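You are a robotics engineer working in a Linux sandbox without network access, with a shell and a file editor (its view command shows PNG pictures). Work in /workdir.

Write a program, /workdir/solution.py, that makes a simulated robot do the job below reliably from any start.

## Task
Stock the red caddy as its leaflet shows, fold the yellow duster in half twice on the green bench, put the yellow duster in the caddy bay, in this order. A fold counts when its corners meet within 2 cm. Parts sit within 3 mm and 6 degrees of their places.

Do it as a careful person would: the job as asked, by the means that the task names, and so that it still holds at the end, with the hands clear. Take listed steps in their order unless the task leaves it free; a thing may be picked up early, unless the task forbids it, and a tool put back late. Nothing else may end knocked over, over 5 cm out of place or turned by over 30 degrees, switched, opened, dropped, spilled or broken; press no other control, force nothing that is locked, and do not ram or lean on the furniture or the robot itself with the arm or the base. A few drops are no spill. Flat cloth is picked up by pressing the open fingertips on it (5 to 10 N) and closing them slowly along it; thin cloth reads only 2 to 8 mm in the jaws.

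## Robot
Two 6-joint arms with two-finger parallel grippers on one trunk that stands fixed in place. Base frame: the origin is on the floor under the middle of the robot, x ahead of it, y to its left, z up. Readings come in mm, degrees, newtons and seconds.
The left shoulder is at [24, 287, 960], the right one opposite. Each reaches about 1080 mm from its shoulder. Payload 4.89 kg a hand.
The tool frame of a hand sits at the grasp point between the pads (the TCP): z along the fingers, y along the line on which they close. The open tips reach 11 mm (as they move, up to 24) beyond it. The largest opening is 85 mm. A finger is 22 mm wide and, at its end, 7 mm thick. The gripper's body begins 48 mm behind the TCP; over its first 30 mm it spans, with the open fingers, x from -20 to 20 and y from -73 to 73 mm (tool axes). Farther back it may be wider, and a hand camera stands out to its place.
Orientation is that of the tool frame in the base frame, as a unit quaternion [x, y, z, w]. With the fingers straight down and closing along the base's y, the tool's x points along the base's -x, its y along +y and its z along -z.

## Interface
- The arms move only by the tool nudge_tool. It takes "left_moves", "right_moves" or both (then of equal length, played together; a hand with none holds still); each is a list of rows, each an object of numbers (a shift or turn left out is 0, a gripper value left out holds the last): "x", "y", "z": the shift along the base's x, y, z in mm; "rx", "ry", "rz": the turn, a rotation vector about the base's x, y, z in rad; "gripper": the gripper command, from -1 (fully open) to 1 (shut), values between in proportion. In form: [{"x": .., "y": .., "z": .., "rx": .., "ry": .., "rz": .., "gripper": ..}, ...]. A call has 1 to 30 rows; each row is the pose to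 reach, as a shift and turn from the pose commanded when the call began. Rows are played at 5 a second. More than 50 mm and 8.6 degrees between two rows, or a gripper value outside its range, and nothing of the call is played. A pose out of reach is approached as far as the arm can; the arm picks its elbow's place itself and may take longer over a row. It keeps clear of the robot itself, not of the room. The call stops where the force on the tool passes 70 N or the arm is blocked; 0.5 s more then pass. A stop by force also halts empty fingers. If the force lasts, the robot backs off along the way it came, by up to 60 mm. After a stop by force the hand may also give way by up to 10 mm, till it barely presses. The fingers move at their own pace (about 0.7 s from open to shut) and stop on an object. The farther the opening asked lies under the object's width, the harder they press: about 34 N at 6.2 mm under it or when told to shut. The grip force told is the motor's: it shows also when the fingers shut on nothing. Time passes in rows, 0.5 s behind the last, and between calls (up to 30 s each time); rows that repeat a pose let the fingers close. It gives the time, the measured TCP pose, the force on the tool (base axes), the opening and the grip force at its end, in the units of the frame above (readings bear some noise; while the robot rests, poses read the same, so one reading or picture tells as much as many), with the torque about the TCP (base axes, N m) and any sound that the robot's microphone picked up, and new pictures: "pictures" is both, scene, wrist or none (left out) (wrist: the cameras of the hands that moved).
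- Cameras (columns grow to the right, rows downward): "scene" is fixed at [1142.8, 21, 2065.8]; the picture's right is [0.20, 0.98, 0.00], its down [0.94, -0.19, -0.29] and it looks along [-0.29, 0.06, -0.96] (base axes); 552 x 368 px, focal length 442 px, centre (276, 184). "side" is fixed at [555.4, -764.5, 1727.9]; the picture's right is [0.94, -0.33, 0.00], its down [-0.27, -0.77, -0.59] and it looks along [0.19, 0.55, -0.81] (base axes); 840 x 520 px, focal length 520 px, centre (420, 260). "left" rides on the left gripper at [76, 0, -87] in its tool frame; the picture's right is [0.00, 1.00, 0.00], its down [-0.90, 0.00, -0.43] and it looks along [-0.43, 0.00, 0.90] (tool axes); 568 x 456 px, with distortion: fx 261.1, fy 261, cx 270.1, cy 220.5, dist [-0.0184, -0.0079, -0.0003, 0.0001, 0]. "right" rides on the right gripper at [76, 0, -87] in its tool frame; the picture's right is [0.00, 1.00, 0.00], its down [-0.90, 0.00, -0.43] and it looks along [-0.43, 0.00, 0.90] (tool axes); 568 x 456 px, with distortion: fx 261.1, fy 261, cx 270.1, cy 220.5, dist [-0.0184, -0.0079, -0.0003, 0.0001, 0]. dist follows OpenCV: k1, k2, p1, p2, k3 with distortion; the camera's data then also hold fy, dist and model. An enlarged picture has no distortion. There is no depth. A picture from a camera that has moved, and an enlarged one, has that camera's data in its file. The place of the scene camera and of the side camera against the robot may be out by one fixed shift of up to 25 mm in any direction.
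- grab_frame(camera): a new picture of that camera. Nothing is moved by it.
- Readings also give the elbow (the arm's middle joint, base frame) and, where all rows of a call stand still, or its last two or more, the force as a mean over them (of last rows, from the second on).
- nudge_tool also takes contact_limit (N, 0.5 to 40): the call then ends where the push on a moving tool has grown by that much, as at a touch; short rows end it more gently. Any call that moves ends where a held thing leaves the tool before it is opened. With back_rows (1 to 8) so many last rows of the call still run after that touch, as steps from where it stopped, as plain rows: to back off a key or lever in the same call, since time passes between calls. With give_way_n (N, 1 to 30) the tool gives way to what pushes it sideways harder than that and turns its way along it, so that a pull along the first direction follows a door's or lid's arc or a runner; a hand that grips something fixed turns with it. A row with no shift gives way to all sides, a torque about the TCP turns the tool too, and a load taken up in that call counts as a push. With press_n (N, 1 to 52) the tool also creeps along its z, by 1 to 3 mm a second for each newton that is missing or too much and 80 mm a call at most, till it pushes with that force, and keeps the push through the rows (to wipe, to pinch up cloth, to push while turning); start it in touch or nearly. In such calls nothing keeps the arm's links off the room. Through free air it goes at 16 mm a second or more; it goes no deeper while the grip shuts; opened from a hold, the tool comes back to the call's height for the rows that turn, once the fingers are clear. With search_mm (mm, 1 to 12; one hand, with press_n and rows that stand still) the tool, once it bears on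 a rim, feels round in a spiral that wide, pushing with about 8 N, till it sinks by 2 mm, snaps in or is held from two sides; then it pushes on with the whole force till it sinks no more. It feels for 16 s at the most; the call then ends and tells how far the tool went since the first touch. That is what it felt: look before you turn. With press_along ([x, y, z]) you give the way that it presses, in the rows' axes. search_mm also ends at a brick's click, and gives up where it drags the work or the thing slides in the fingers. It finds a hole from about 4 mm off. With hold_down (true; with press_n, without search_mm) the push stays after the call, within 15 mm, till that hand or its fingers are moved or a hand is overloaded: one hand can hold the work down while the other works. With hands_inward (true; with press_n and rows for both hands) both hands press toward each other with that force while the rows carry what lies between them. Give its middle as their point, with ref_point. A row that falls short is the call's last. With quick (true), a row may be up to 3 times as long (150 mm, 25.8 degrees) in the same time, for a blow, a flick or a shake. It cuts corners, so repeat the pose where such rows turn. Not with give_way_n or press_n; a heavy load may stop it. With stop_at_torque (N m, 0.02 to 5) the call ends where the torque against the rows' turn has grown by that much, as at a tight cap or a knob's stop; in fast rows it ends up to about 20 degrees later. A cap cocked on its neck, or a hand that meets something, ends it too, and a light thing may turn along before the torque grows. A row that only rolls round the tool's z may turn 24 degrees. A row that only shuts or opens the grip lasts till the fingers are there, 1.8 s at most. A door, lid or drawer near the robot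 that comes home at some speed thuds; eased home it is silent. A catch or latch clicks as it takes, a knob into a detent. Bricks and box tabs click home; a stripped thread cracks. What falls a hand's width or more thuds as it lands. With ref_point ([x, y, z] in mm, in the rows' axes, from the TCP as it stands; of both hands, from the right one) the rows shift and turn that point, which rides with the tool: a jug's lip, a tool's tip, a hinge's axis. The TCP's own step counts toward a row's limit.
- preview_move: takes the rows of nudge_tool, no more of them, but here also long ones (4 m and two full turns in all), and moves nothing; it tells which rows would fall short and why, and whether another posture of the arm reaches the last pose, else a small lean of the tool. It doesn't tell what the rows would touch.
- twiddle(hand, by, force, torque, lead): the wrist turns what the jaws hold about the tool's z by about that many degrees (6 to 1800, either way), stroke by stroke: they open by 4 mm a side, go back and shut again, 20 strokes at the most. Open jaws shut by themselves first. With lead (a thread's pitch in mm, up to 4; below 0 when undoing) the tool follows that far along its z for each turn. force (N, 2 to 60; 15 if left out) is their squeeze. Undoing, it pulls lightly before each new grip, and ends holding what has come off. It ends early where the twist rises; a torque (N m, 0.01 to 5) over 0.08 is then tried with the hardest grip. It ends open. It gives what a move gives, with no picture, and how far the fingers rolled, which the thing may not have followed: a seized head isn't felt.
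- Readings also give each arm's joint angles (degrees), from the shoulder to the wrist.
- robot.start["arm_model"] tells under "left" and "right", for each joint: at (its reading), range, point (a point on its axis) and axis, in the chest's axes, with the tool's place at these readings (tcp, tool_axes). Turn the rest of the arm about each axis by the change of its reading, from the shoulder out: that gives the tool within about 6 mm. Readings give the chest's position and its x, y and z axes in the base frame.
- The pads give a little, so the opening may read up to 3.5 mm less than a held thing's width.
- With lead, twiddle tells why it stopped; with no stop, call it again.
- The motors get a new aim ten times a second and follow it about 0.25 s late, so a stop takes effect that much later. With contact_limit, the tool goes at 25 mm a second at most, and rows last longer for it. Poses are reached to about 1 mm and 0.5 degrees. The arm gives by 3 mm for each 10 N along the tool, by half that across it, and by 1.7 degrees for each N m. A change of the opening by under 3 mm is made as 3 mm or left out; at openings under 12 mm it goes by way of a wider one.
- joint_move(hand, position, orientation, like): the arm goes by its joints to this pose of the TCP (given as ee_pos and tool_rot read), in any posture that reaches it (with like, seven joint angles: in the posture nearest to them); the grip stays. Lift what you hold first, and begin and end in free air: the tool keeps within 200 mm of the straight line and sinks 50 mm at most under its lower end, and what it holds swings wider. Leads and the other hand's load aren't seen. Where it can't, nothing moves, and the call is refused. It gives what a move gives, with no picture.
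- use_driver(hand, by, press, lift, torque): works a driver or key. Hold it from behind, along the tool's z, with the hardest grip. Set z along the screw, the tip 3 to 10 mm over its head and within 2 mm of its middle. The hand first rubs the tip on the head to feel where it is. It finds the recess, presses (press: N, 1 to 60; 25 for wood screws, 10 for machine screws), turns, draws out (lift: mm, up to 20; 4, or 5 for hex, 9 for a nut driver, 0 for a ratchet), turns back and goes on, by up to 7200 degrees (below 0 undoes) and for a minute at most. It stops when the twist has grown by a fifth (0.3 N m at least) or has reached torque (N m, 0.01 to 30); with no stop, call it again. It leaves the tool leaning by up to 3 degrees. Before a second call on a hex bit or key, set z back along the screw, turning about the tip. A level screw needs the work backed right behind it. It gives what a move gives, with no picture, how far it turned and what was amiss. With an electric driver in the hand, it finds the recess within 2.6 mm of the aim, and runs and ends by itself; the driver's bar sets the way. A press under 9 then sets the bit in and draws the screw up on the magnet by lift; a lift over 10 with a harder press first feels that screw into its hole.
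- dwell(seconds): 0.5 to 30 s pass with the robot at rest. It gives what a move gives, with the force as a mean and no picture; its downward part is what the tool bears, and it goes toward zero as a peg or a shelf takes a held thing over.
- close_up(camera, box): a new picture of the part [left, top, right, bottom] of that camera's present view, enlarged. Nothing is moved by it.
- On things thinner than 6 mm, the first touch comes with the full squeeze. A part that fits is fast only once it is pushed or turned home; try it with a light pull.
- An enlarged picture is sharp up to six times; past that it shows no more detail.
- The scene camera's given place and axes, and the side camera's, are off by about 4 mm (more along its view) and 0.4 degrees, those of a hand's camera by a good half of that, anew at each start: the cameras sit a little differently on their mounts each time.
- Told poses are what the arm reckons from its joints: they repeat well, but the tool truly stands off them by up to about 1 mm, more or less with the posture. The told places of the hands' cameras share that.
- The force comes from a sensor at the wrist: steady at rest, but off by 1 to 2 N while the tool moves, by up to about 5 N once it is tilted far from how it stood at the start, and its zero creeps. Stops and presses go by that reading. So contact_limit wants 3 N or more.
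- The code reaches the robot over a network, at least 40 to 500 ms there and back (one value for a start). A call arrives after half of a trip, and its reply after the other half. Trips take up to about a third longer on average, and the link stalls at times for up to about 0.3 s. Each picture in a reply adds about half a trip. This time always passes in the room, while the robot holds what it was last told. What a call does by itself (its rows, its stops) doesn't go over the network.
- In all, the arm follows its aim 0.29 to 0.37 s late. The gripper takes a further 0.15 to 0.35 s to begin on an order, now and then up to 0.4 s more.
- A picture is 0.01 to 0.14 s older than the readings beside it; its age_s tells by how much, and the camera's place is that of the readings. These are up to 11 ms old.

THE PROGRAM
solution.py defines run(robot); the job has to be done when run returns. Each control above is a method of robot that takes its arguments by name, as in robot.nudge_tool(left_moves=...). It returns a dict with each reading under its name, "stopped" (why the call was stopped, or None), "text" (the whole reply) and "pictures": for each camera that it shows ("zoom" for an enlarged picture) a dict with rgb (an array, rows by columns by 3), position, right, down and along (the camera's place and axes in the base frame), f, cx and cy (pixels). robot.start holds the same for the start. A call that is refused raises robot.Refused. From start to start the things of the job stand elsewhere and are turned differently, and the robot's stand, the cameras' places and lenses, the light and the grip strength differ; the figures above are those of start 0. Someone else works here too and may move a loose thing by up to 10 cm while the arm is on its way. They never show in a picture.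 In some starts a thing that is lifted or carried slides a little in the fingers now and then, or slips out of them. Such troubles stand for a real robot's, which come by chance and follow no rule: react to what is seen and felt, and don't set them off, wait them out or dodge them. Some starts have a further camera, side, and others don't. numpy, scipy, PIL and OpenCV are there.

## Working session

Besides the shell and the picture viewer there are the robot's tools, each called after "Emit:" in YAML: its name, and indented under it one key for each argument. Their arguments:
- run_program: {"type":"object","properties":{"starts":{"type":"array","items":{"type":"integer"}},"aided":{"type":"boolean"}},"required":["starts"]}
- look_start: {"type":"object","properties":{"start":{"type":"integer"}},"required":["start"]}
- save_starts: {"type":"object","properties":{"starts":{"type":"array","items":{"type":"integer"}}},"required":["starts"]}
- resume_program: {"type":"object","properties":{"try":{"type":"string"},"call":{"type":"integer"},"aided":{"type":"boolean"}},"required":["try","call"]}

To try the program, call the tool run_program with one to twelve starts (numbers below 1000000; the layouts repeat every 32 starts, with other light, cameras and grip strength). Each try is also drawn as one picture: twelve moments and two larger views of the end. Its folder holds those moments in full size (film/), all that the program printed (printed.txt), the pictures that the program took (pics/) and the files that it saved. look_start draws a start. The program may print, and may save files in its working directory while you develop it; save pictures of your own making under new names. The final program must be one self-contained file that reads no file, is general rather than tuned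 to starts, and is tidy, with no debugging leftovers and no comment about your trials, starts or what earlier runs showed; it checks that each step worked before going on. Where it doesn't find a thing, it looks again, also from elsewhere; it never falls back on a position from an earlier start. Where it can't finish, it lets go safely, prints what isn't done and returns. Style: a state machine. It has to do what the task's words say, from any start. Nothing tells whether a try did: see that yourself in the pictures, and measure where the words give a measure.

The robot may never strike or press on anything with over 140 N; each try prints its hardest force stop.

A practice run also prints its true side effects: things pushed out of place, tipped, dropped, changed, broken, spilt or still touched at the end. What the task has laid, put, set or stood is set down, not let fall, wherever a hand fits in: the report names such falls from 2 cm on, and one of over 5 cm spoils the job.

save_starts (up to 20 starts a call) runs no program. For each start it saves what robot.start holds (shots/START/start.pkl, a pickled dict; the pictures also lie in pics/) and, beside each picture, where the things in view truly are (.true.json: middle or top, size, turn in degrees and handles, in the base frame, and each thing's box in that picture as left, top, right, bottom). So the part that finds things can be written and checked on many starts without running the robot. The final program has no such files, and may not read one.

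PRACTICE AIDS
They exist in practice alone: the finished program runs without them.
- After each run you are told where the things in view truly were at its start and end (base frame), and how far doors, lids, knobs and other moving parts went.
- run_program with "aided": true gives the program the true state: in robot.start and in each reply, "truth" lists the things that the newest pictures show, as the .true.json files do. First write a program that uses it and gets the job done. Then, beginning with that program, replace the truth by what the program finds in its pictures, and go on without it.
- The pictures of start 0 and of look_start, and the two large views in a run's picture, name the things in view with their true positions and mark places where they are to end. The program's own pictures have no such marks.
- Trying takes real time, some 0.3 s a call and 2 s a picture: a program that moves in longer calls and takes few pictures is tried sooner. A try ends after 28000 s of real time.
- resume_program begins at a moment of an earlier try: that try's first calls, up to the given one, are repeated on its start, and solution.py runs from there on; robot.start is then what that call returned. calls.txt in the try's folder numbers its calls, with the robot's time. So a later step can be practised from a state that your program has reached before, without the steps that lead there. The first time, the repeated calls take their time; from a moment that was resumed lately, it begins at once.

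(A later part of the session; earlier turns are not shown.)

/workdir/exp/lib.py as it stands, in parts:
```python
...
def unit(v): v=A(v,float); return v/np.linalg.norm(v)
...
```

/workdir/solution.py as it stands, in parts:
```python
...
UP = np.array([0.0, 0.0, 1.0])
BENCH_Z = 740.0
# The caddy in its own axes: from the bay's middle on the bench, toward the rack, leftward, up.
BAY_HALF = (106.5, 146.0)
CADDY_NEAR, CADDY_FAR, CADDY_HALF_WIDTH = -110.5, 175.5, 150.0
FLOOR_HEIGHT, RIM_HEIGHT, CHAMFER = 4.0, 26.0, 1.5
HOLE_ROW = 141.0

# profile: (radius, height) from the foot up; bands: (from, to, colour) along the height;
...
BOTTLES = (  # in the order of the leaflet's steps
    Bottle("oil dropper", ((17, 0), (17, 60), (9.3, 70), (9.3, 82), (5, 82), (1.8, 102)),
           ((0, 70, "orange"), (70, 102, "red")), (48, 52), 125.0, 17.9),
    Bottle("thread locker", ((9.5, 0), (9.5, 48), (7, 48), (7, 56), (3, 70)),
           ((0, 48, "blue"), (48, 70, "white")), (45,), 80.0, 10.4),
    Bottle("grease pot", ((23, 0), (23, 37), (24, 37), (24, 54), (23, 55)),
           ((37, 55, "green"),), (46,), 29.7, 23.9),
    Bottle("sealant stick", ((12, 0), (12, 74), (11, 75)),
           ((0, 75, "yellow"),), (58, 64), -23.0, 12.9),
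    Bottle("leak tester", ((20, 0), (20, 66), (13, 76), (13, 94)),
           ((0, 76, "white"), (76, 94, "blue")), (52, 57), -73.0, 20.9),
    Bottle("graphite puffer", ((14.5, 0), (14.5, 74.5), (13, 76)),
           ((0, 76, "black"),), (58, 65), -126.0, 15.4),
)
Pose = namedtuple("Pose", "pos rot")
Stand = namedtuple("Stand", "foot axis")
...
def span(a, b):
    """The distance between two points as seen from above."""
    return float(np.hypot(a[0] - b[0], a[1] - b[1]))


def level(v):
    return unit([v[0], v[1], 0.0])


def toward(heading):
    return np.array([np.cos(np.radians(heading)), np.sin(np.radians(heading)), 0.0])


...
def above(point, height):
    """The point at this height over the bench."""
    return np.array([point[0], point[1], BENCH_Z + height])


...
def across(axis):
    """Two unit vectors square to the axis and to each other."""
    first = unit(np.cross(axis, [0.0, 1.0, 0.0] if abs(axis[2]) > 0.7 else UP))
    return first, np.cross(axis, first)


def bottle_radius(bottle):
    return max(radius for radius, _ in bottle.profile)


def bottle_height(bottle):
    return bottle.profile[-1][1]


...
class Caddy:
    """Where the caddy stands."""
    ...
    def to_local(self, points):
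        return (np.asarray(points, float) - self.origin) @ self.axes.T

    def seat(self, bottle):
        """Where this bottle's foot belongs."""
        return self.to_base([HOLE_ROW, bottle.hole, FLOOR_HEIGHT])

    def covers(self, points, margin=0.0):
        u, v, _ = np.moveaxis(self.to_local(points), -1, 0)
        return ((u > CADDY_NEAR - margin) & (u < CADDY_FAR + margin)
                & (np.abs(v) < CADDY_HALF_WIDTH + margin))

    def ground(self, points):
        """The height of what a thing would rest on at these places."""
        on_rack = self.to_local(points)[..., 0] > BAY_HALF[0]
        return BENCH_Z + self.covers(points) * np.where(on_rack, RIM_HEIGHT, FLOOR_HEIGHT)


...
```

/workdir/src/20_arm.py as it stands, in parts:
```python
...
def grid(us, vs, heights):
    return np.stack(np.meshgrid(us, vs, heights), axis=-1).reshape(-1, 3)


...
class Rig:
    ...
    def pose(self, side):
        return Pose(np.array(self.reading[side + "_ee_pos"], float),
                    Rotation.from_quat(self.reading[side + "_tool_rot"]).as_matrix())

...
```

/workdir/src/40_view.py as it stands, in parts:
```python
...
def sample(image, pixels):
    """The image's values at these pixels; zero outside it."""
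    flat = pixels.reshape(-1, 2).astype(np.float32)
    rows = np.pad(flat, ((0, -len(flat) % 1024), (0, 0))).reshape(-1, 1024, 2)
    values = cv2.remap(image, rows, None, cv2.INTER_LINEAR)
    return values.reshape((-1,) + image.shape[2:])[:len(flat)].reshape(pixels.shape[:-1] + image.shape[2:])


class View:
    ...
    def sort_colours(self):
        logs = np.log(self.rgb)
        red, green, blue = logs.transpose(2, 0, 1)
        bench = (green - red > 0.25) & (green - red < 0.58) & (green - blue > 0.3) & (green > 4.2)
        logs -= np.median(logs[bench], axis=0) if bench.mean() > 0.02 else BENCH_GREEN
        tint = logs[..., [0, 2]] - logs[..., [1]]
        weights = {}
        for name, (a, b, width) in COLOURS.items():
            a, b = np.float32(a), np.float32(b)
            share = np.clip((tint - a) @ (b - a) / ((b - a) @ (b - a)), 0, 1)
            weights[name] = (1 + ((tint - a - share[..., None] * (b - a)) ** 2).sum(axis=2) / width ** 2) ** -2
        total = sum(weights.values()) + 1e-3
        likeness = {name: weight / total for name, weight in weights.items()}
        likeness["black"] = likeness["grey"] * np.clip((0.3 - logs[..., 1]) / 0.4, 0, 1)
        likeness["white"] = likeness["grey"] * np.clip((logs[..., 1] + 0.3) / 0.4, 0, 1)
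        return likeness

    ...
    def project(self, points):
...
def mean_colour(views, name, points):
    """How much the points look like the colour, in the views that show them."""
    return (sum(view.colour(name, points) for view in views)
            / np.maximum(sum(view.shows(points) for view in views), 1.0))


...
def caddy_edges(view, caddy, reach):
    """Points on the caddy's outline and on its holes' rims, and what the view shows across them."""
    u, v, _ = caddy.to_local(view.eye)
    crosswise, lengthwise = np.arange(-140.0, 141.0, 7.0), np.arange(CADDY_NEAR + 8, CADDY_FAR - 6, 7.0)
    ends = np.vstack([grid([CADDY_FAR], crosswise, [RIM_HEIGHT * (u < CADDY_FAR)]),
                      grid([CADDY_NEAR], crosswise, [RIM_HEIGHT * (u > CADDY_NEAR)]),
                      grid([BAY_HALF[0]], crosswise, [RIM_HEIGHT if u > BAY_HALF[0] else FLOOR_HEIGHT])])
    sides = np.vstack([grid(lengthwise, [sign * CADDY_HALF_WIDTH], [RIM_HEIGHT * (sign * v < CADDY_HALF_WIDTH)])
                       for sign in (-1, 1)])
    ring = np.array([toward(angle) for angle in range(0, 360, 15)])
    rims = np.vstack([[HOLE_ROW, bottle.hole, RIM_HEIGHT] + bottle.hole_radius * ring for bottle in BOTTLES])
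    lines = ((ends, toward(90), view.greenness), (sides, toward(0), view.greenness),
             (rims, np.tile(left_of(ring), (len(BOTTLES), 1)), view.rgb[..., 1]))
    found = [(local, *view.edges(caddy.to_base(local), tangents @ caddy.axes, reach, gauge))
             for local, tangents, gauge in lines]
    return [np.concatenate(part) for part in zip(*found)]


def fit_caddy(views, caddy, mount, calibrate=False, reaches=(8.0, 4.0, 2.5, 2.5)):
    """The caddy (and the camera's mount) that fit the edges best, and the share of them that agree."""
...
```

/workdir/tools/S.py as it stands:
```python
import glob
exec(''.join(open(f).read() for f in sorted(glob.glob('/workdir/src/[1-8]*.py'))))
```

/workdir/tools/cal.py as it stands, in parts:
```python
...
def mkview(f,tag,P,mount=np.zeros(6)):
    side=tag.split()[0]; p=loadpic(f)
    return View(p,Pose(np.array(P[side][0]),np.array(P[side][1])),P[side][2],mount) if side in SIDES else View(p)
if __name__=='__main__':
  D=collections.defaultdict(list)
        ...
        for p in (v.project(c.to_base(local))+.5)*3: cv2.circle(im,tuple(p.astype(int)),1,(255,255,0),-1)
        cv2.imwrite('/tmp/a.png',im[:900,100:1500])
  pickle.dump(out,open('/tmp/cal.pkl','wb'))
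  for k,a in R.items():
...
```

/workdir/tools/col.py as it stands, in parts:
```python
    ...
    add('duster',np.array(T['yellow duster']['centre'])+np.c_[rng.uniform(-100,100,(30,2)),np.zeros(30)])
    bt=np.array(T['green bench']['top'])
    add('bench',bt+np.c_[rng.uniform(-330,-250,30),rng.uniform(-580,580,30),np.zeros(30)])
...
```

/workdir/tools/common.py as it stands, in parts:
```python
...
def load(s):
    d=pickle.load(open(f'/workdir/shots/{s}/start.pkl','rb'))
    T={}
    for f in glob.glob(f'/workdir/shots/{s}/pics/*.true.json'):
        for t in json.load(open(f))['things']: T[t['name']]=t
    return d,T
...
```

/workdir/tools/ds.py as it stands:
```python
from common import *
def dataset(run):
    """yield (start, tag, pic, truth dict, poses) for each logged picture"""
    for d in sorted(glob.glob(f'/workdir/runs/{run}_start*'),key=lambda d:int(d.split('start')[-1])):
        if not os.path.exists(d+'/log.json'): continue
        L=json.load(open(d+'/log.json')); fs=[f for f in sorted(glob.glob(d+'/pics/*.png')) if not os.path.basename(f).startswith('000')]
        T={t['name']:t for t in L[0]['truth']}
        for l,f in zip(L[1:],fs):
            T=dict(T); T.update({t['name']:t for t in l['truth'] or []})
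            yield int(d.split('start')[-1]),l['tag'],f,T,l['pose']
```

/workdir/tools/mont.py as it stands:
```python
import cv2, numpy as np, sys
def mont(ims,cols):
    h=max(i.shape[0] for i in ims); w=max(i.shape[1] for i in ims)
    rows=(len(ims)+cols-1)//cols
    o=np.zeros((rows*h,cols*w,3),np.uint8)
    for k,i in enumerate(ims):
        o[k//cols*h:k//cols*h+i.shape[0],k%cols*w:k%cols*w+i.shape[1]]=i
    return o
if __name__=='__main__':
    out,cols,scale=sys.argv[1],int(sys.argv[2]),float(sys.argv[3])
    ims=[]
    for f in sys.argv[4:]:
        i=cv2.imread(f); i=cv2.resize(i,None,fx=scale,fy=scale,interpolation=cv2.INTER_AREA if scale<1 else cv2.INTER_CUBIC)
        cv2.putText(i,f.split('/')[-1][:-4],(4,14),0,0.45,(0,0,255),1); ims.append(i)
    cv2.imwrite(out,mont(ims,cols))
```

```bash
cd /workdir; python3 - <<'E'
s=open('src/10_base.py').read()
s=s.replace('''BAY_HALF = (106.5, 146.0)
CADDY_NEAR, CADDY_FAR, CADDY_HALF_WIDTH = -110.5, 175.5, 150.0
FLOOR_HEIGHT, RIM_HEIGHT, CHAMFER = 4.0, 26.0, 1.5
HOLE_ROW = 141.0
''','''BAY_HALF = (107.3, 146.0)
CADDY_NEAR, CADDY_FAR, CADDY_HALF_WIDTH = -111.1, 175.7, 150.3
FLOOR_HEIGHT, RIM_HEIGHT, HOLE_RIM_HEIGHT = 3.8, 25.2, 24.0
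HOLE_ROW = 141.2
''')
for a,b in (('125.0, 17.9','124.0, 17.9'),('29.7, 23.9','30.0, 23.9'),('-23.0, 12.9','-22.0, 12.9'),('-73.0, 20.9','-72.0, 20.9'),('-126.0, 15.4','-125.0, 15.4')): s=s.replace(a,b)
s=s.replace('((37, 55, "green"),)','((0, 55, "green"),)')
open('src/10_base.py','w').write(s)
s=open('src/40_view.py').read()
s=s.replace("[HOLE_ROW, bottle.hole, RIM_HEIGHT]","[HOLE_ROW, bottle.hole, HOLE_RIM_HEIGHT]")
open('src/40_view.py','w').write(s)
E
cat > src/45_bottles.py <<'E'
# ---------------------------------------------------------------- finding the bottles

def band_colour(bottle, height):
    return next(colour for _, top, colour in bottle.bands if height <= top)


def outline(bottle, feet, axes, eye):
    """For many stands at once, pieces of the bottle's outline: points, normals, lengths, colour."""
    offset = eye - feet
    along = (offset * axes).sum(axis=1, keepdims=True)
    out = offset - along * axes + 1e-6
    away = np.linalg.norm(out, axis=1, keepdims=True)
    frame = np.stack([out / away, np.cross(axes, out / away), axes], axis=1)
    sight = np.hypot(away, along)
    profile = np.array([(0, 0), *bottle.profile, (0, bottle_height(bottle))], float)
    faces = unit(np.diff(profile, axis=0)[:, ::-1] * [1, -1])

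    def placed(radial, axial, angles):
        local = np.broadcast_arrays(radial * np.cos(angles), radial * np.sin(angles), axial)
        return np.stack(local, axis=-1) @ frame

    for (radius, height), below, over in zip(profile[1:], faces, faces[1:]):
        if below[0] * over[1] - below[1] * over[0] > 0:
            angles = np.radians(np.arange(9.0, 360.0, 18.0))[None]
            lower, upper = (face[0] * (away * np.cos(angles) - radius) + face[1] * (along - height)
                            for face in (below, over))
            normal = unit(np.abs(upper)[..., None] * below + np.abs(lower)[..., None] * over)
            length = 0.314 * radius * np.sqrt(1 - (away / sight * np.sin(angles)) ** 2) * (lower * upper < 0)
            yield (feet[:, None] + placed(radius, height, angles), placed(normal[..., 0], normal[..., 1], angles),
                   length, band_colour(bottle, height))
    for (r0, h0), (r1, h1), face in zip(profile, profile[1:], faces):
        if h1 - h0 > 4:
            count = int((h1 - h0) / 7) + 1
            shares = np.repeat((np.arange(count) + 0.5) / count, 2)[None]
            cosine = (r0 - face[1] * (along - h0) / face[0]) / away
            angles = np.arccos(cosine.clip(-1, 1)) * np.tile([1, -1], count)
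            length = (h1 - h0) / count * away / sight * (np.abs(cosine) < 1) * np.ones_like(shares)
            yield (feet[:, None] + placed(r0 + shares * (r1 - r0), h0 + shares * (h1 - h0), angles),
                   placed(face[0], face[1], angles), length, band_colour(bottle, h1))


def match(bottle, feet, axes, views, slack):
    """How well each stand fits the views, 0 to 1: the right colour inside an edge, all around."""
    total, length = 0.0, 0.0
    for view in views:
        width = max(slack, 1.1 * np.linalg.norm(view.eye - feet.mean(axis=0)) / view.focal[0])
        for points, normals, lengths, colour in outline(bottle, feet, axes, view.eye):
            inner, outer, deep = (view.project(points + step * normals) for step in (-width, width, -width - 1.5))
            inside, outside = sample(view.rgb, inner), sample(view.rgb, outer)
            step = np.linalg.norm(inside - outside, axis=2) / (np.linalg.norm(inside + outside, axis=2) + 40)
            own = sample(view.likeness[colour], deep)
            fit = own * (1 - 0.6 * sample(view.likeness[colour], outer)) * step / (step + 0.07)
            lengths = lengths * sample(view.free, inner) * sample(view.free, outer)
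            total, length = total + (fit * lengths).sum(axis=1), length + lengths.sum(axis=1)
    return total / np.maximum(length, 3.5 * bottle_radius(bottle) * len(views) ** 0.5)


def refine(bottle, stand, views, shifts, turns=(), rounds=(5.0, 3.0, 1.8, 1.0, 0.6, 0.35, 0.2)):
    """The best stand near this one, shifted along and turned about the given axes, and its match."""
    half = bottle_height(bottle) / 2
    basis = np.array([(*shift, 0, 0, 0) for shift in shifts] + [(0, 0, 0, *(axis / half)) for axis in turns])
    count = 20 * len(basis) ** 2
    chance = np.random.default_rng(0)
    centre, axis = stand.foot + half * stand.axis, stand.axis
    for spread in rounds:
        moves = np.vstack([np.zeros(6), spread * chance.normal(size=(count, len(basis))) @ basis])
        centres, axes = centre + moves[:, :3], unit(axis + np.cross(moves[:, 3:], axis))
        best = np.argsort(-match(bottle, centres - half * axes, axes, views, 0.8 * spread))[:len(basis) + 1]
        centre, axis = centres[best].mean(axis=0), unit(axes[best].mean(axis=0))
    stand = Stand(centre - half * axis, axis)
    return stand, float(match(bottle, stand.foot[None], axis[None], views, 1.2)[0])


def best_places(bottle, centres, axes, views, count):
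    """The stands that match best among these, no two of them alike."""
    feet = centres - bottle_height(bottle) / 2 * axes
    scores = np.concatenate([match(bottle, feet[k:k + 2000], axes[k:k + 2000], views, 4.0)
                             for k in range(0, len(feet), 2000)])
    chosen = []
    for _ in range(count):
        k = scores.argmax()
        chosen.append(Stand(feet[k], axes[k]))
        scores[(np.linalg.norm(centres - centres[k], axis=1) < 14) & (axes @ axes[k] > 0.85)] = -1
    return chosen


def coloured(bottle, views, centres, most):
    """The indices of the places that look most like the bottle."""
    colours = {colour for _, _, colour in bottle.bands}
    spots = centres[:, None] + 0.5 * bottle_radius(bottle) * np.vstack([np.eye(3), -np.eye(3)])
    looks = sum(mean_colour(views, colour, spots) for colour in colours - {"red"}).mean(axis=1)
    return np.argsort(-looks)[:min(most, max((looks > 0.15).sum(), 1))]


def find_standing(bottle, views, caddy, places):
    """The bottle standing upright at one of the places or near it, and its match."""
    half = bottle_height(bottle) / 2
    centres = np.column_stack([places[:, :2], caddy.ground(places) + half])
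    centres = centres[coloured(bottle, views, centres, 5000)]
    stands = best_places(bottle, centres, np.tile(UP, (len(centres), 1)), views, 3)
    return max((refine(bottle, stand, views, np.eye(3)[:2]) for stand in stands), key=lambda found: found[1])


def find_fallen(bottle, views, caddy, places):
    """The bottle lying or leaning at one of the places or near it, and its match."""
    half, radius = bottle_height(bottle) / 2, bottle.profile[0][0]
    centres, axes = [], []
    for tilt in (25, 50, 70, 90):
        sin, cos = np.sin(np.radians(tilt)), np.cos(np.radians(tilt))
        spots = np.column_stack([places[:, :2], np.full(len(places), BENCH_Z + 3 + half * cos + radius * sin)])
        if tilt < 90:
            spots = spots[caddy.covers(spots, half)]
        if len(spots):
            spots = spots[coloured(bottle, views, spots, 250)]
            for heading in range(0, 360, 18):
                centres.append(spots)
                axes.append(np.tile(sin * toward(heading) + cos * UP, (len(spots), 1)))
    stands = best_places(bottle, np.vstack(centres), np.vstack(axes), views, 5)
    return max((refine(bottle, stand, views, np.eye(3), across(stand.axis), (5.0, 4.0, 3.0, 2.0, 1.3, 0.8, 0.5, 0.3))
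                for stand in stands), key=lambda found: found[1])


def around(point, radius, step=5.0):
    """Places on the bench around a point."""
    offsets = np.arange(-radius, radius + 0.1, step)
    places = grid(offsets, offsets, [0.0])
    return above(point, 0.0) + places[np.linalg.norm(places, axis=1) <= radius]
E
cd tools; python3 cal.py | head -12; cat > bot.py <<'E'
from cal import *
D=collections.defaultdict(list)
for r in dataset('029'): D[r[0]].append(r[1:])
cal=pickle.load(open('/tmp/cal.pkl','rb'))
foot=lambda T,b:np.array(T[b.name]['centre'])-UP*bottle_height(b)/2
for s in D:
    c=Caddy(*cal[s][0]); m=cal[s][1]; V=[mkview(f,tag,P,m) for tag,f,T,P in D[s][:3]]; T=D[s][2][2]; t0=time.time(); o=[]
    pl=around(c.origin,420); pl=pl[(pl[:,0]>T['green bench']['top'][0]-360)&(c.to_local(pl)[:,0]<200)]
    for b in BOTTLES:
        st,q=find_standing(b,V,c,pl); o.append('%4.1f %.2f'%(span(st.foot,foot(T,b)),q))
        far=pl[np.linalg.norm(pl-foot(T,b),axis=1)>50]; o[-1]+='(%.2f)'%find_standing(b,V,c,far)[1]
    print(s,' | '.join(o),round(time.time()-t0,1))
E
python3 bot.py
```

```text
0 [2.5 5.  0. ] [-0.5 -1.   0. ] [0.45 0.22 0.17] [ 1.19  0.14 -1.01 -0.18 -0.03 -0.27] 0.99 [0.58 1.17 0.11]
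1 [-3.5 -2.   0. ] [-3.5 -5.   0. ] [ 0.52 -0.52 -0.22] [-0.44 -1.9  -2.55 -0.11 -0.14 -0.05] 0.99 [0.5  1.04 0.09]
2 [-11.5  -4.    0. ] [-2.5 -1.   0. ] [ 1.1   0.48 -0.11] [ 0.89 -2.89  2.56  0.04  0.07 -0.01] 0.99 [0.53 1.12 0.08]
3 [-3.5  6.   0. ] [-0.5 -3.   0. ] [-0.01 -0.28 -0.16] [-0.45 -1.71  0.23  0.12 -0.16  0.33] 0.98 [0.54 1.13 0.07]
4 [  0.5 -12.    0. ] [0.5 0.  0. ] [ 0.36  0.07 -0.05] [ 1.38  0.79  2.22 -0.1   0.08 -0.01] 0.95 [0.51 1.02 0.08]
5 [17.5  1.   0. ] [-3.5 -2.   0. ] [-1.09 -0.43 -0.13] [ 2.3  -0.62 -1.96 -0.01 -0.02  0.31] 0.98 [0.53 1.1  0.09]
6 [-12.5   0.    0. ] [2.5 0.  0. ] [-0.41 -0.46 -0.15] [ 1.41  0.61  2.   -0.05 -0.19  0.1 ] 0.99 [0.52 1.04 0.08]
8 [ 2.5 -7.   0. ] [-6.5  2.   0. ] [-0.11 -0.13 -0.52] [ 0.54  1.47 -4.65 -0.02  0.27  0.41] 0.99 [0.49 1.03 0.08]
9 [11.5 -6.   0. ] [2.5 0.  0. ] [-0.38 -0.    0.05] [-1.71  2.38  5.25  0.07 -0.   -0.12] 0.98 [0.53 1.05 0.08]
10 [  5.5 -10.    0. ] [2.5 2.  0. ] [ 1.21 -0.4  -0.15] [-0.25  2.33  2.71  0.15 -0.21  0.1 ] 0.99 [0.53 1.07 0.1 ]
11 [  2.5 -24.    0. ] [-6.5  3.   0. ] [-0.96  0.27 -0.07] [ 1.88  0.26  5.6  -0.01  0.14  0.34] 0.98 [0.57 1.2  0.1 ]
12 [ 2.5 12.   0. ] [-0.5 -3.   0. ] [-0.47 -0.94 -0.23] [-1.16  2.04 -2.24  0.18  0.05  0.21] 0.99 [0.53 1.09 0.07]
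0  1.1 0.34(0.03) |  1.0 0.46(0.32) |  0.6 0.28(0.00) |  0.6 0.55(0.31) |  1.9 0.38(0.17) |  2.9 0.41(0.25) 4.3
1  0.9 0.34(0.04) |  0.6 0.51(0.29) |  0.3 0.40(0.01) |  0.9 0.64(0.44) |  0.7 0.36(0.18) |  1.7 0.41(0.25) 4.6
2  0.2 0.42(0.04) |  1.4 0.51(0.18) |  0.6 0.38(0.01) |  1.3 0.56(0.26) |  1.7 0.56(0.18) | 11.6 0.38(0.27) 4.4
3  1.8 0.34(0.02) |  0.2 0.39(0.32) |  0.9 0.44(0.12) |  0.7 0.59(0.25) |  1.6 0.41(0.18) |  0.8 0.39(0.24) 4.3
4  1.3 0.34(0.01) |  0.3 0.37(0.31) |  0.2 0.39(0.01) |  0.8 0.66(0.25) |  2.2 0.41(0.17) |  1.5 0.37(0.26) 4.3
5  2.8 0.37(0.03) |  1.1 0.50(0.32) |  1.8 0.34(0.00) |  1.7 0.58(0.38) |  2.4 0.44(0.17) |  1.1 0.41(0.24) 4.2
6  1.6 0.26(0.09) |  0.8 0.37(0.29) |  0.8 0.31(0.00) |  0.9 0.62(0.23) |  2.2 0.43(0.17) | 12.4 0.38(0.19) 4.0
8  2.1 0.37(0.05) |  1.9 0.49(0.32) |  3.1 0.33(0.00) |  1.3 0.65(0.27) |  2.3 0.41(0.17) |  2.8 0.46(0.30) 4.0
9  2.4 0.41(0.01) |  0.6 0.44(0.20) |  1.7 0.31(0.00) |  1.5 0.58(0.22) |  1.7 0.35(0.17) |  0.6 0.43(0.23) 4.2
10  0.6 0.34(0.01) |  0.6 0.50(0.29) |  1.5 0.37(0.00) |  0.4 0.37(0.26) |  1.0 0.41(0.16) |  2.3 0.41(0.23) 4.4
11  2.7 0.33(0.04) |  2.1 0.37(0.22) |  1.4 0.42(0.02) |  1.8 0.54(0.30) |  2.1 0.56(0.18) | 14.4 0.39(0.23) 4.6
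12  2.1 0.37(0.01) |  0.5 0.50(0.24) |  1.1 0.39(0.01) |  1.0 0.60(0.23) |  0.6 0.49(0.18) |  0.8 0.39(0.20) 4.5
```

```bash
cd /workdir/tools; cat > botv.py <<'E'
from cal import *
D=collections.defaultdict(list)
for r in dataset('029'): D[r[0]].append(r[1:])
cal=pickle.load(open('/tmp/cal.pkl','rb'))
foot=lambda T,b:np.array(T[b.name]['centre'])-UP*bottle_height(b)/2
def draw(b,st,v,f,size=220):
    c=v.project(st.foot+st.axis*bottle_height(b)/2); P=np.vstack([v.project(p[0]) for p,n,l,_ in outline(b,st.foot[None],st.axis[None],v.eye)]); h=max(np.abs(P-c).max()*1.25,15); k=size/2/h
    M=np.array([[k,0,size/2-k*c[0]],[0,k,size/2-k*c[1]]]); im=cv2.warpAffine(cv2.imread(f),M,(size,size),flags=cv2.INTER_CUBIC)
    for p,n,l,col in outline(b,st.foot[None],st.axis[None],v.eye):
        for q,ll in zip(v.project(p[0]),l[0]):
            if ll>0: cv2.circle(im,tuple((M@[*q,1]).round().astype(int)),1,(255,0,255),-1)
    cv2.putText(im,'%.2f'%match(b,st.foot[None],st.axis[None],[v],1.2)[0],(2,12),0,.45,(255,255,255),1)
    return im
if __name__=='__main__':
  ims=[]
  for s in map(int,sys.argv[1:]):
    m=cal[s][1]
    for b in BOTTLES:
        R=D[s][:2]+[r for r in D[s] if r[0] in ('right hover '+b.name,'right pick '+b.name)][-2:]
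        for tag,f,T,P in R: ims.append(draw(b,Stand(foot(T,b),UP),mkview(f,tag,P,m),f))
  cv2.imwrite('/tmp/a.png',mont(ims,8))
E
python3 botv.py 6 2
```

```text
(no output)
```

View /tmp/a.png

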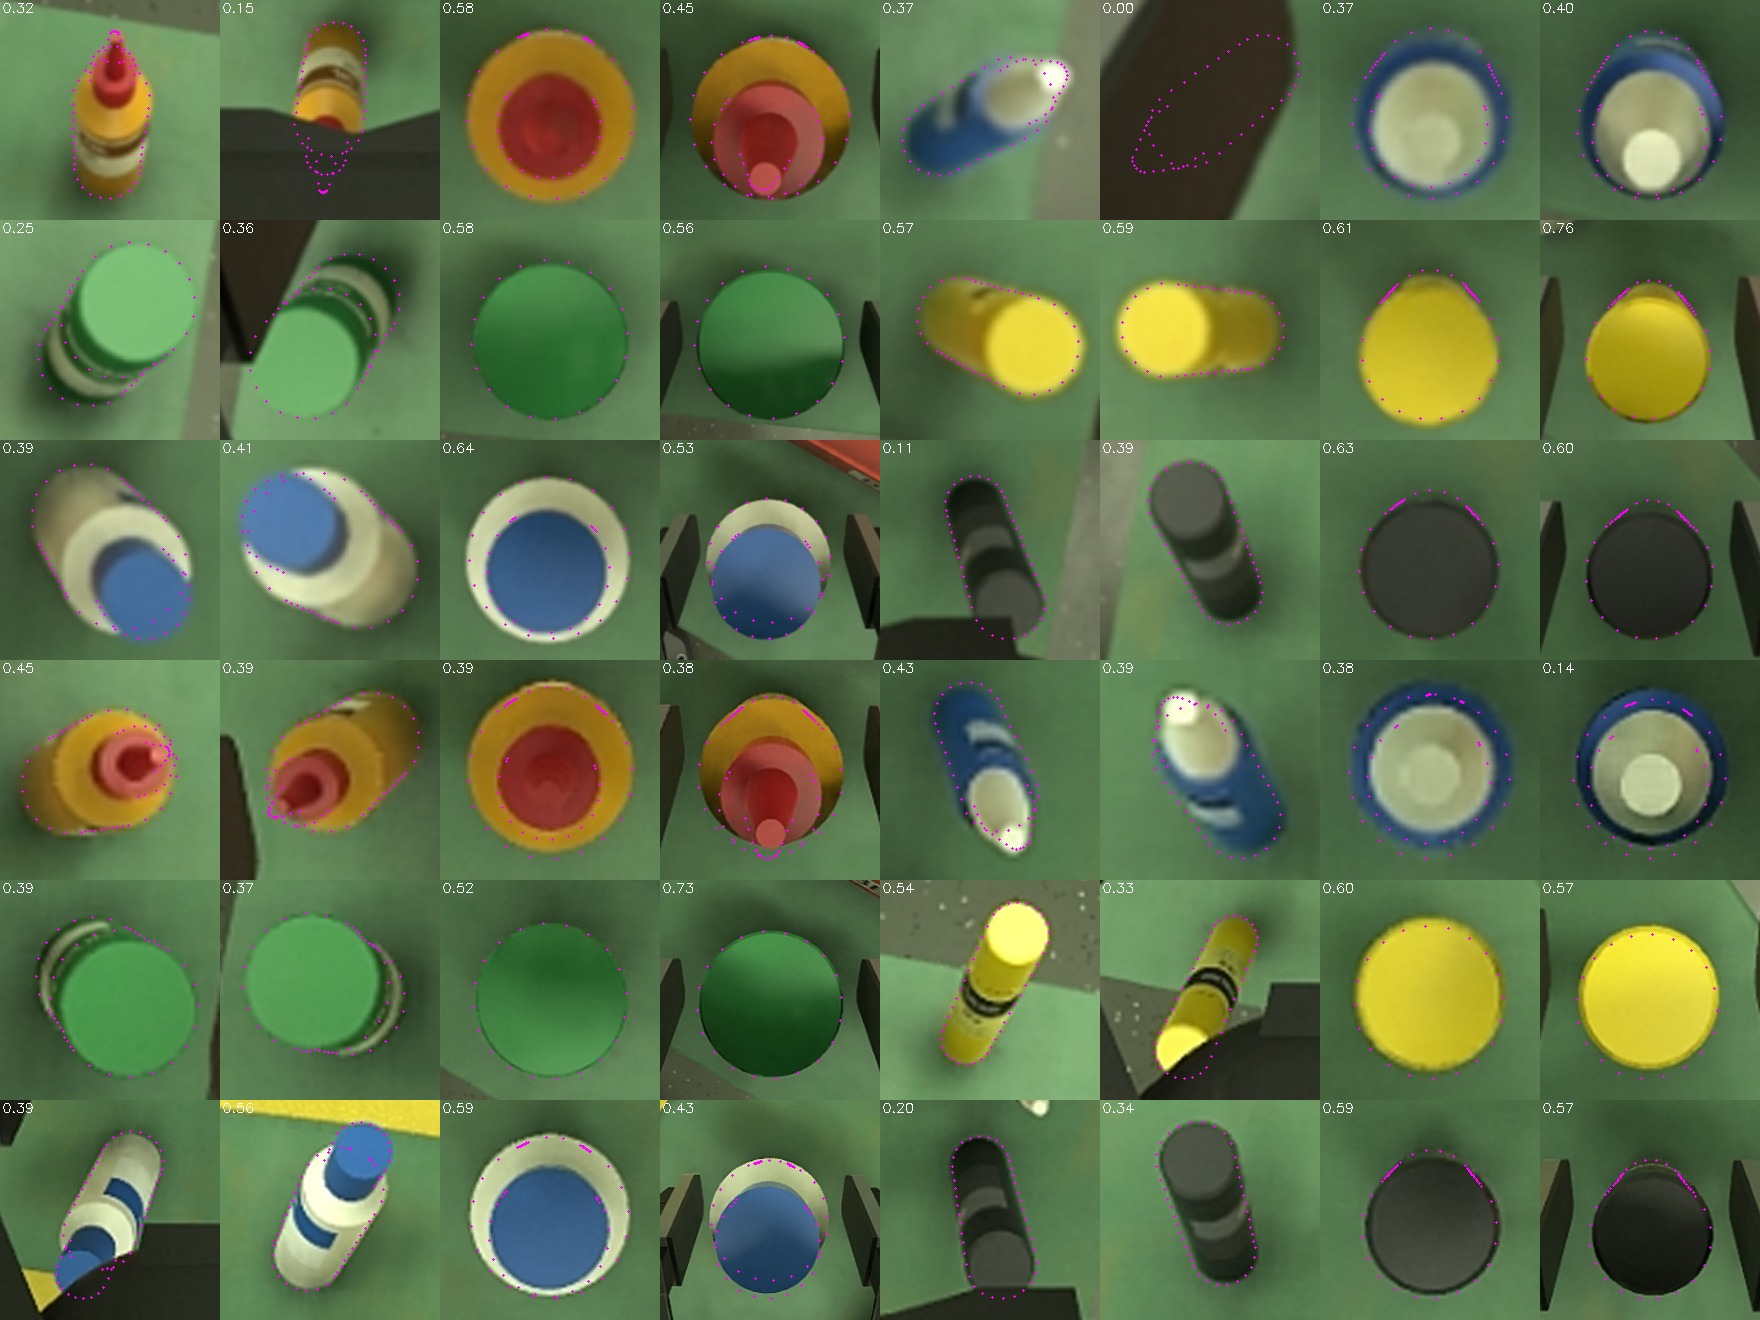

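```bash
cd /workdir; python3 - <<'E'
s=open('src/40_view.py').read()
s=s.replace('''        likeness["black"] = likeness["grey"] * np.clip((0.3 - logs[..., 1]) / 0.4, 0, 1)
        likeness["white"] = likeness["grey"] * np.clip((logs[..., 1] + 0.3) / 0.4, 0, 1)
''','''        light = logs.max(axis=2)
        likeness["black"] = np.maximum(likeness["grey"] * np.clip((0.45 - light) / 0.5, 0, 1),
                                       np.clip((-0.55 - light) / 0.35, 0, 1))
        likeness["white"] = likeness["grey"] * np.clip((light + 0.3) / 0.4, 0, 1)
''')
open('src/40_view.py','w').write(s)
E
cd tools; python3 bot.py; cat > bot2.py <<'E'
from botv import *
E_=collections.defaultdict(list)
for s in D:
    c=Caddy(*cal[s][0]); m=cal[s][1]
    for b in BOTTLES:
        R={r[0].split()[1]:r for r in D[s] if r[0].startswith('right') and r[0].endswith(b.name)}
        if 'grasp' not in R: continue
        ft={}
        for k in ('hover','pick','grasp','after'):
            if k not in R: continue
            tag,f,T,P=R[k]; v=mkview(f,tag,P,m); pose=Pose(np.array(P['right'][0]),np.array(P['right'][1]))
            if T[b.name]['tilt']>2: continue
            tr=foot(T,b); pl=around(tr+[3,2,0],40); 
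            if k=='after': st,q=refine(b,Stand(c.seat(b),UP),[v],np.eye(3)[:2]); tr=c.seat(b)
            else: st,q=find_standing(b,[v],c,pl)
            ft[k]=st; e=(st.foot-tr)[:2]; ah=level(pose.rot[:,0])[:2]
            if np.linalg.norm(e)>2.5: print(s,b.name,k,e,round(q,2))
            else: E_[b.name,k].append((e@ah,(st.foot-pose.pos)@pose.rot[:,1] if k=='grasp' else e@[-ah[1],ah[0]],q))
            if k=='grasp': held=Stand((st.foot-pose.pos)@pose.rot,UP@pose.rot); h0=(np.array(T[b.name]['centre'])-pose.pos)@pose.rot; g=pose
        if 'over' in R:
            tag,f,T,P=R['over']; pose=Pose(np.array(P['right'][0]),np.array(P['right'][1])); v=mkview(f,tag,P,m)
            d=(np.array(T[b.name]['centre'])-pose.pos)@pose.rot-h0
            if P['right'][2]<bottle_radius(b)*2-4: continue
            st0=Stand(pose.pos+pose.rot@held.foot,pose.rot@held.axis)
            st,q=refine(b,st0,[v],pose.rot.T[[0,2]],[pose.rot[:,1]]); st2,q2=refine(b,st0,[v],pose.rot.T[[0,2]]); ah=level(pose.rot[:,0]); dw=pose.rot@d
            row=((st.foot-st0.foot)@ah,(st.foot-st0.foot)[2],np.degrees(st.axis@ah),q,(st2.foot-st0.foot)@ah,(st2.foot-st0.foot)[2],q2)
            if np.abs(d).max()>1.8: print(s,b.name,'slid true',np.array([dw@ah,dw[2],T[b.name]['tilt']]),'fit',np.array(row))
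            else: E_[b.name,'over'].append(row)
            c2,_,qq=fit_caddy([v],c,m,reaches=(5.,3.,2.5)); E_['caddy',b.name].append((*(c2.seat(b)-c.seat(b))[:2],qq))
for k,a in E_.items(): a=np.array(a); print(k[0][:5],k[1][:5],len(a),'mean',a.mean(0),'sd',a.std(0),'minq',a[:,-1].min().round(2))
E
python3 bot2.py
```

```text
0  1.1 0.34(0.03) |  1.0 0.45(0.32) |  0.6 0.28(0.00) |  0.6 0.55(0.31) |  1.0 0.51(0.18) |  0.6 0.52(0.21) 4.8
1  0.9 0.34(0.04) |  0.6 0.50(0.29) |  0.3 0.40(0.01) |  0.9 0.64(0.44) |  0.7 0.51(0.19) |  1.5 0.71(0.23) 5.0
2  0.2 0.42(0.04) |  1.5 0.50(0.18) |  0.6 0.38(0.01) |  1.3 0.56(0.26) |  1.6 0.63(0.23) |  1.4 0.68(0.22) 5.1
3  1.8 0.34(0.02) |  0.4 0.34(0.32) |  0.9 0.44(0.12) |  0.7 0.59(0.25) |  1.0 0.54(0.20) |  0.3 0.66(0.21) 5.2
4  1.3 0.34(0.01) |  0.3 0.36(0.32) |  0.2 0.39(0.01) |  0.8 0.66(0.25) |  1.7 0.55(0.17) |  0.3 0.58(0.20) 4.9
5  2.8 0.37(0.03) |  1.0 0.49(0.32) |  1.8 0.34(0.00) |  1.7 0.58(0.38) |  2.1 0.54(0.18) |  0.8 0.68(0.23) 4.8
6  1.6 0.26(0.09) |  0.4 0.37(0.29) |  0.8 0.31(0.00) |  0.9 0.62(0.23) |  1.3 0.52(0.17) |  1.0 0.68(0.22) 4.7
8  2.1 0.37(0.05) |  1.8 0.48(0.32) |  3.1 0.33(0.00) |  1.3 0.65(0.27) |  1.7 0.51(0.18) |  1.4 0.53(0.22) 5.0
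9  2.4 0.41(0.01) |  0.5 0.43(0.21) |  1.7 0.31(0.00) |  1.5 0.58(0.22) |  0.7 0.42(0.18) |  0.3 0.67(0.18) 4.9
10  0.6 0.34(0.01) |  0.6 0.50(0.30) |  1.5 0.37(0.00) |  0.4 0.37(0.26) |  1.0 0.49(0.17) |  1.9 0.72(0.21) 4.8
11  2.7 0.33(0.04) |  2.2 0.37(0.22) |  1.4 0.42(0.02) |  1.8 0.54(0.30) |  1.3 0.62(0.17) |  1.8 0.71(0.21) 4.8
12  2.1 0.37(0.01) |  0.5 0.50(0.24) |  1.1 0.39(0.01) |  1.0 0.60(0.23) |  0.2 0.59(0.19) |  0.4 0.66(0.20) 4.8
0 graphite puffer slid true [-0.74 -7.19  0.  ] fit [1.22 0.94 1.37 0.63 2.91 1.1  0.62]
1 leak tester slid true [ 0.18 -4.    1.  ] fit [ 0.91 -1.4  -0.72  0.59  0.73  0.68  0.51]
3 oil dropper slid true [-0.18 -2.23  1.  ] fit [-3.72  1.85  3.44  0.38 -0.12  1.01  0.41]
3 leak tester slid true [-0.14 -5.31  1.  ] fit [-4.46 -1.22  3.51  0.45 -0.15 -4.88  0.52]
5 grease pot after [13.06 17.24] 0.31
6 grease pot slid true [-4.34 -7.9  12.  ] fit [ -5.41 -10.17   5.97   0.76  -0.07  -9.79   0.76]
6 leak tester slid true [-0.23 -7.22  2.  ] fit [-6.86 -1.63  3.97  0.47 -0.04 -2.55  0.41]
8 thread locker after [-0.7   2.42] 0.29
10 sealant stick slid true [ 0.21 -4.89  0.  ] fit [-0.43 -0.53  1.26  0.78 -0.38 -4.48  0.79]
11 grease pot pick [-16.44   1.61] 0.28
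11 grease pot grasp [-14.67   0.08] 0.15
11 grease pot after [12.6   5.61] 0.0
11 grease pot slid true [-190.73  -31.21    0.  ] fit [ 4.84 -3.21 12.94  0.   12.19  3.91  0.  ]
12 thread locker after [-0.2   2.83] 0.43
oil d hover 12 mean [0.43 0.06 0.59] sd [0.85 0.51 0.04] minq 0.52
oil d pick 12 mean [0.09 0.04 0.48] sd [0.76 0.59 0.05] minq 0.41
oil d grasp 12 mean [-0.39  0.24  0.48] sd [0.63 0.36 0.07] minq 0.37
threa hover 12 mean [0.2  0.2  0.41] sd [0.91 0.68 0.03] minq 0.35
threa pick 12 mean [0.55 0.   0.42] sd [0.56 0.51 0.03] minq 0.37
threa grasp 12 mean [ 0.28 -0.12  0.46] sd [0.49 0.7  0.06] minq 0.36
threa after 9 mean [0.52 0.16 0.41] sd [1.39 0.86 0.05] minq 0.32
threa over 11 mean [-0.85 -2.92  2.24  0.47  0.89  1.3   0.42] sd [1.9  3.79 5.3  0.05 1.34 3.8  0.06] minq 0.33
caddy threa 11 mean [-0.04  0.04  0.46] sd [0.37 0.44 0.09] minq 0.38
greas hover 12 mean [-0.01 -0.21  0.57] sd [0.45 0.41 0.06] minq 0.42
greas pick 11 mean [ 0.07 -0.22  0.68] sd [0.53 0.52 0.07] minq 0.55
greas grasp 11 mean [0.07 0.29 0.73] sd [0.66 0.4  0.06] minq 0.6
seala hover 12 mean [-0.13  0.07  0.72] sd [0.83 0.57 0.03] minq 0.68
seala pick 12 mean [ 0.26 -0.07  0.78] sd [0.77 0.51 0.02] minq 0.75
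seala grasp 12 mean [0.18 0.11 0.73] sd [0.66 0.27 0.02] minq 0.68
seala after 12 mean [0.23 0.24 0.69] sd [0.62 0.74 0.03] minq 0.65
seala over 11 mean [-0.32 -1.33 -0.45  0.74 -0.2  -0.17  0.73] sd [1.51 2.81 1.41 0.04 0.48 1.81 0.04] minq 0.66
caddy seala 12 mean [0.09 0.28 0.53] sd [0.22 0.79 0.1 ] minq 0.39
leak  hover 12 mean [-0.19  0.17  0.67] sd [0.63 0.47 0.03] minq 0.63
leak  pick 12 mean [0.24 0.1  0.56] sd [0.71 0.41 0.01] minq 0.53
leak  grasp 12 mean [0.12 0.11 0.55] sd [0.39 0.42 0.03] minq 0.51
leak  after 12 mean [ 0.17 -0.54  0.49] sd [0.52 0.38 0.02] minq 0.47
leak  over 9 mean [-2.81  1.54  2.21  0.45 -0.05 -0.02  0.42] sd [0.95 0.92 0.89 0.03 0.16 0.53 0.04] minq 0.35
caddy leak  12 mean [0.28 0.06 0.36] sd [0.23 0.63 0.07] minq 0.28
graph hover 12 mean [-0.37 -0.23  0.67] sd [0.48 0.57 0.04] minq 0.56
graph pick 12 mean [-0.25 -0.25  0.68] sd [0.55 0.63 0.04] minq 0.61
graph grasp 12 mean [-0.13  0.13  0.58] sd [0.56 0.33 0.07] minq 0.49
graph after 12 mean [-0.29 -0.35  0.56] sd [0.64 0.5  0.03] minq 0.51
caddy graph 12 mean [0.39 0.69 0.32] sd [0.34 0.95 0.05] minq 0.26
oil d after 10 mean [0.54 1.17 0.61] sd [0.48 0.55 0.02] minq 0.57
oil d over 9 mean [-2.38  3.28  2.69  0.48  0.45  1.07  0.47] sd [1.82 1.52 1.62 0.11 0.41 0.98 0.1 ] minq 0.39
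caddy oil d 10 mean [-0.36  0.33  0.2 ] sd [0.39 0.48 0.04] minq 0.13
greas after 8 mean [0.14 0.27 0.71] sd [0.36 0.72 0.01] minq 0.68
greas over 8 mean [-4.87 -2.61  5.14  0.77 -0.44 -2.16  0.76] sd [2.67 0.22 2.81 0.01 0.27 0.38 0.01] minq 0.74
caddy greas 10 mean [-0.07 -0.11  0.41] sd [0.47 0.45 0.08] minq 0.33
graph over 11 mean [0.32 2.08 0.7  0.64 1.16 3.05 0.61] sd [2.81 2.2  1.67 0.04 1.08 2.56 0.05] minq 0.54
```

```bash
cd /workdir; ls runs/021_start6/pics/*.png runs/022_start6/pics/*.png | xargs -n1 basename | tr '\n' ' '; cat runs/021_start6/printed.txt | cut -c1-150; cat runs/022_start6/printed.txt | cut -c1-150;  python3 tools/mont.py /tmp/a.png 4 0.75 $(ls runs/021_start6/pics/*.png | grep -v '/000\|scene' | head -6) $(ls runs/022_start6/pics/*.png | grep -v '/000\|scene' | tail -13 | head -10)
```

```text
000_left.png 000_right.png 000_scene.png 000_side.png 001_scene.png 012_left.png 015_left.png 021_left.png 022_right.png 030_right.png 036_left.png 040_left.png 043_left.png 045_left.png 052_left.png 053_right.png 060_right.png 066_left.png 070_left.png 076_left.png 077_right.png 031_right.png 032_scene.png 037_left.png 038_left.png 041_left.png 043_left.png 046_left.png 051_left.png 052_right.png 059_right.png 064_left.png 068_left.png 074_left.png 075_right.png {'over': 28, 'K': 152, 'e': 34, 'h': 14, 'n': 3}
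fold1 909,228,4 620,188,6 615,201,2 908,240,1 top 17 | 12 14 | 292 296 295 293 w 70.4 70.4
slid 876,211,3 583,198,3 582,206,2 878,214,1 top 10 | 4 8 | 293 296 294 295 w 0.0 0.0
faces 876,211,3 582,202,8 583,206,7 878,214,1 top 10 | 4 4 | 294 295 293 296 w 5.9 6.5
hang 605,211,18 597,201,313 596,205,312 603,215,15 top 313 | 5 4 | 295 297 294 298 w 2.3 2.3
laid 614,215,3 767,202,150 766,206,150 601,208,2 top 150 | 15 4 | 213 222 212 222 w 2.3 2.3
fold2 614,215,1 612,214,7 608,217,6 601,208,2 top 16 | 15 5 | 6 12 8 13 w 69.7 70.4
slid 587,214,1 586,218,5 580,217,5 574,207,1 top 17 | 15 6 | 6 12 9 17 w 0.0 0.0
faces 587,214,5 583,218,11 580,217,12 575,207,12 top 17 | 16 3 | 8 11 10 14 w 7.2 6.5
hang 882,-71,163 882,-67,169 880,-68,172 877,-77,175 top 175 | 14 4 | 7 10 10 13 w 4.0 3.6
stowed 746,-74,5 753,-67,9 747,-68,8 739,-79,6 top 23 | 9 6 | 11 14 7 19 w 70.0 70.7
faces 876,211,3 582,202,8 583,206,7 878,214,1 top 10 | 4 4 | 294 295 293 296 w 6.5 5.9
drawn 769,208,3 588,198,160 587,202,160 772,210,1 top 160 | 4 4 | 240 244 240 243 w 2.3 2.3
near 771,208,3 721,204,70 721,208,70 773,210,1 top 70 | 3 4 | 84 86 84 87 w 2.3 2.3
over 776,209,7 759,204,27 759,208,28 778,209,1 top 28 | 6 4 | 27 33 27 33 w 2.3 2.3
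fold2 777,209,3 779,205,6 775,210,8 778,209,1 top 14 | 2 7 | 5 8 5 6 w 70.4 70.4
slid 719,208,3 721,204,7 716,209,9 721,208,1 top 14 | 3 7 | 6 9 7 7 w 0.0 0.0
faces 719,207,3 719,203,7 713,209,9 721,206,1 top 20 | 3 9 | 6 12 9 7 w 10.4 12.4
hang 896,-88,17 916,-89,21 918,-75,33 894,-83,16 top 170 | 5 19 | 20 30 30 23 w 10.1 12.4
stowed 857,-86,6 854,-84,13 843,-73,12 854,-85,5 top 40 | 3 16 | 8 18 20 8 w 70.0 70.0
```

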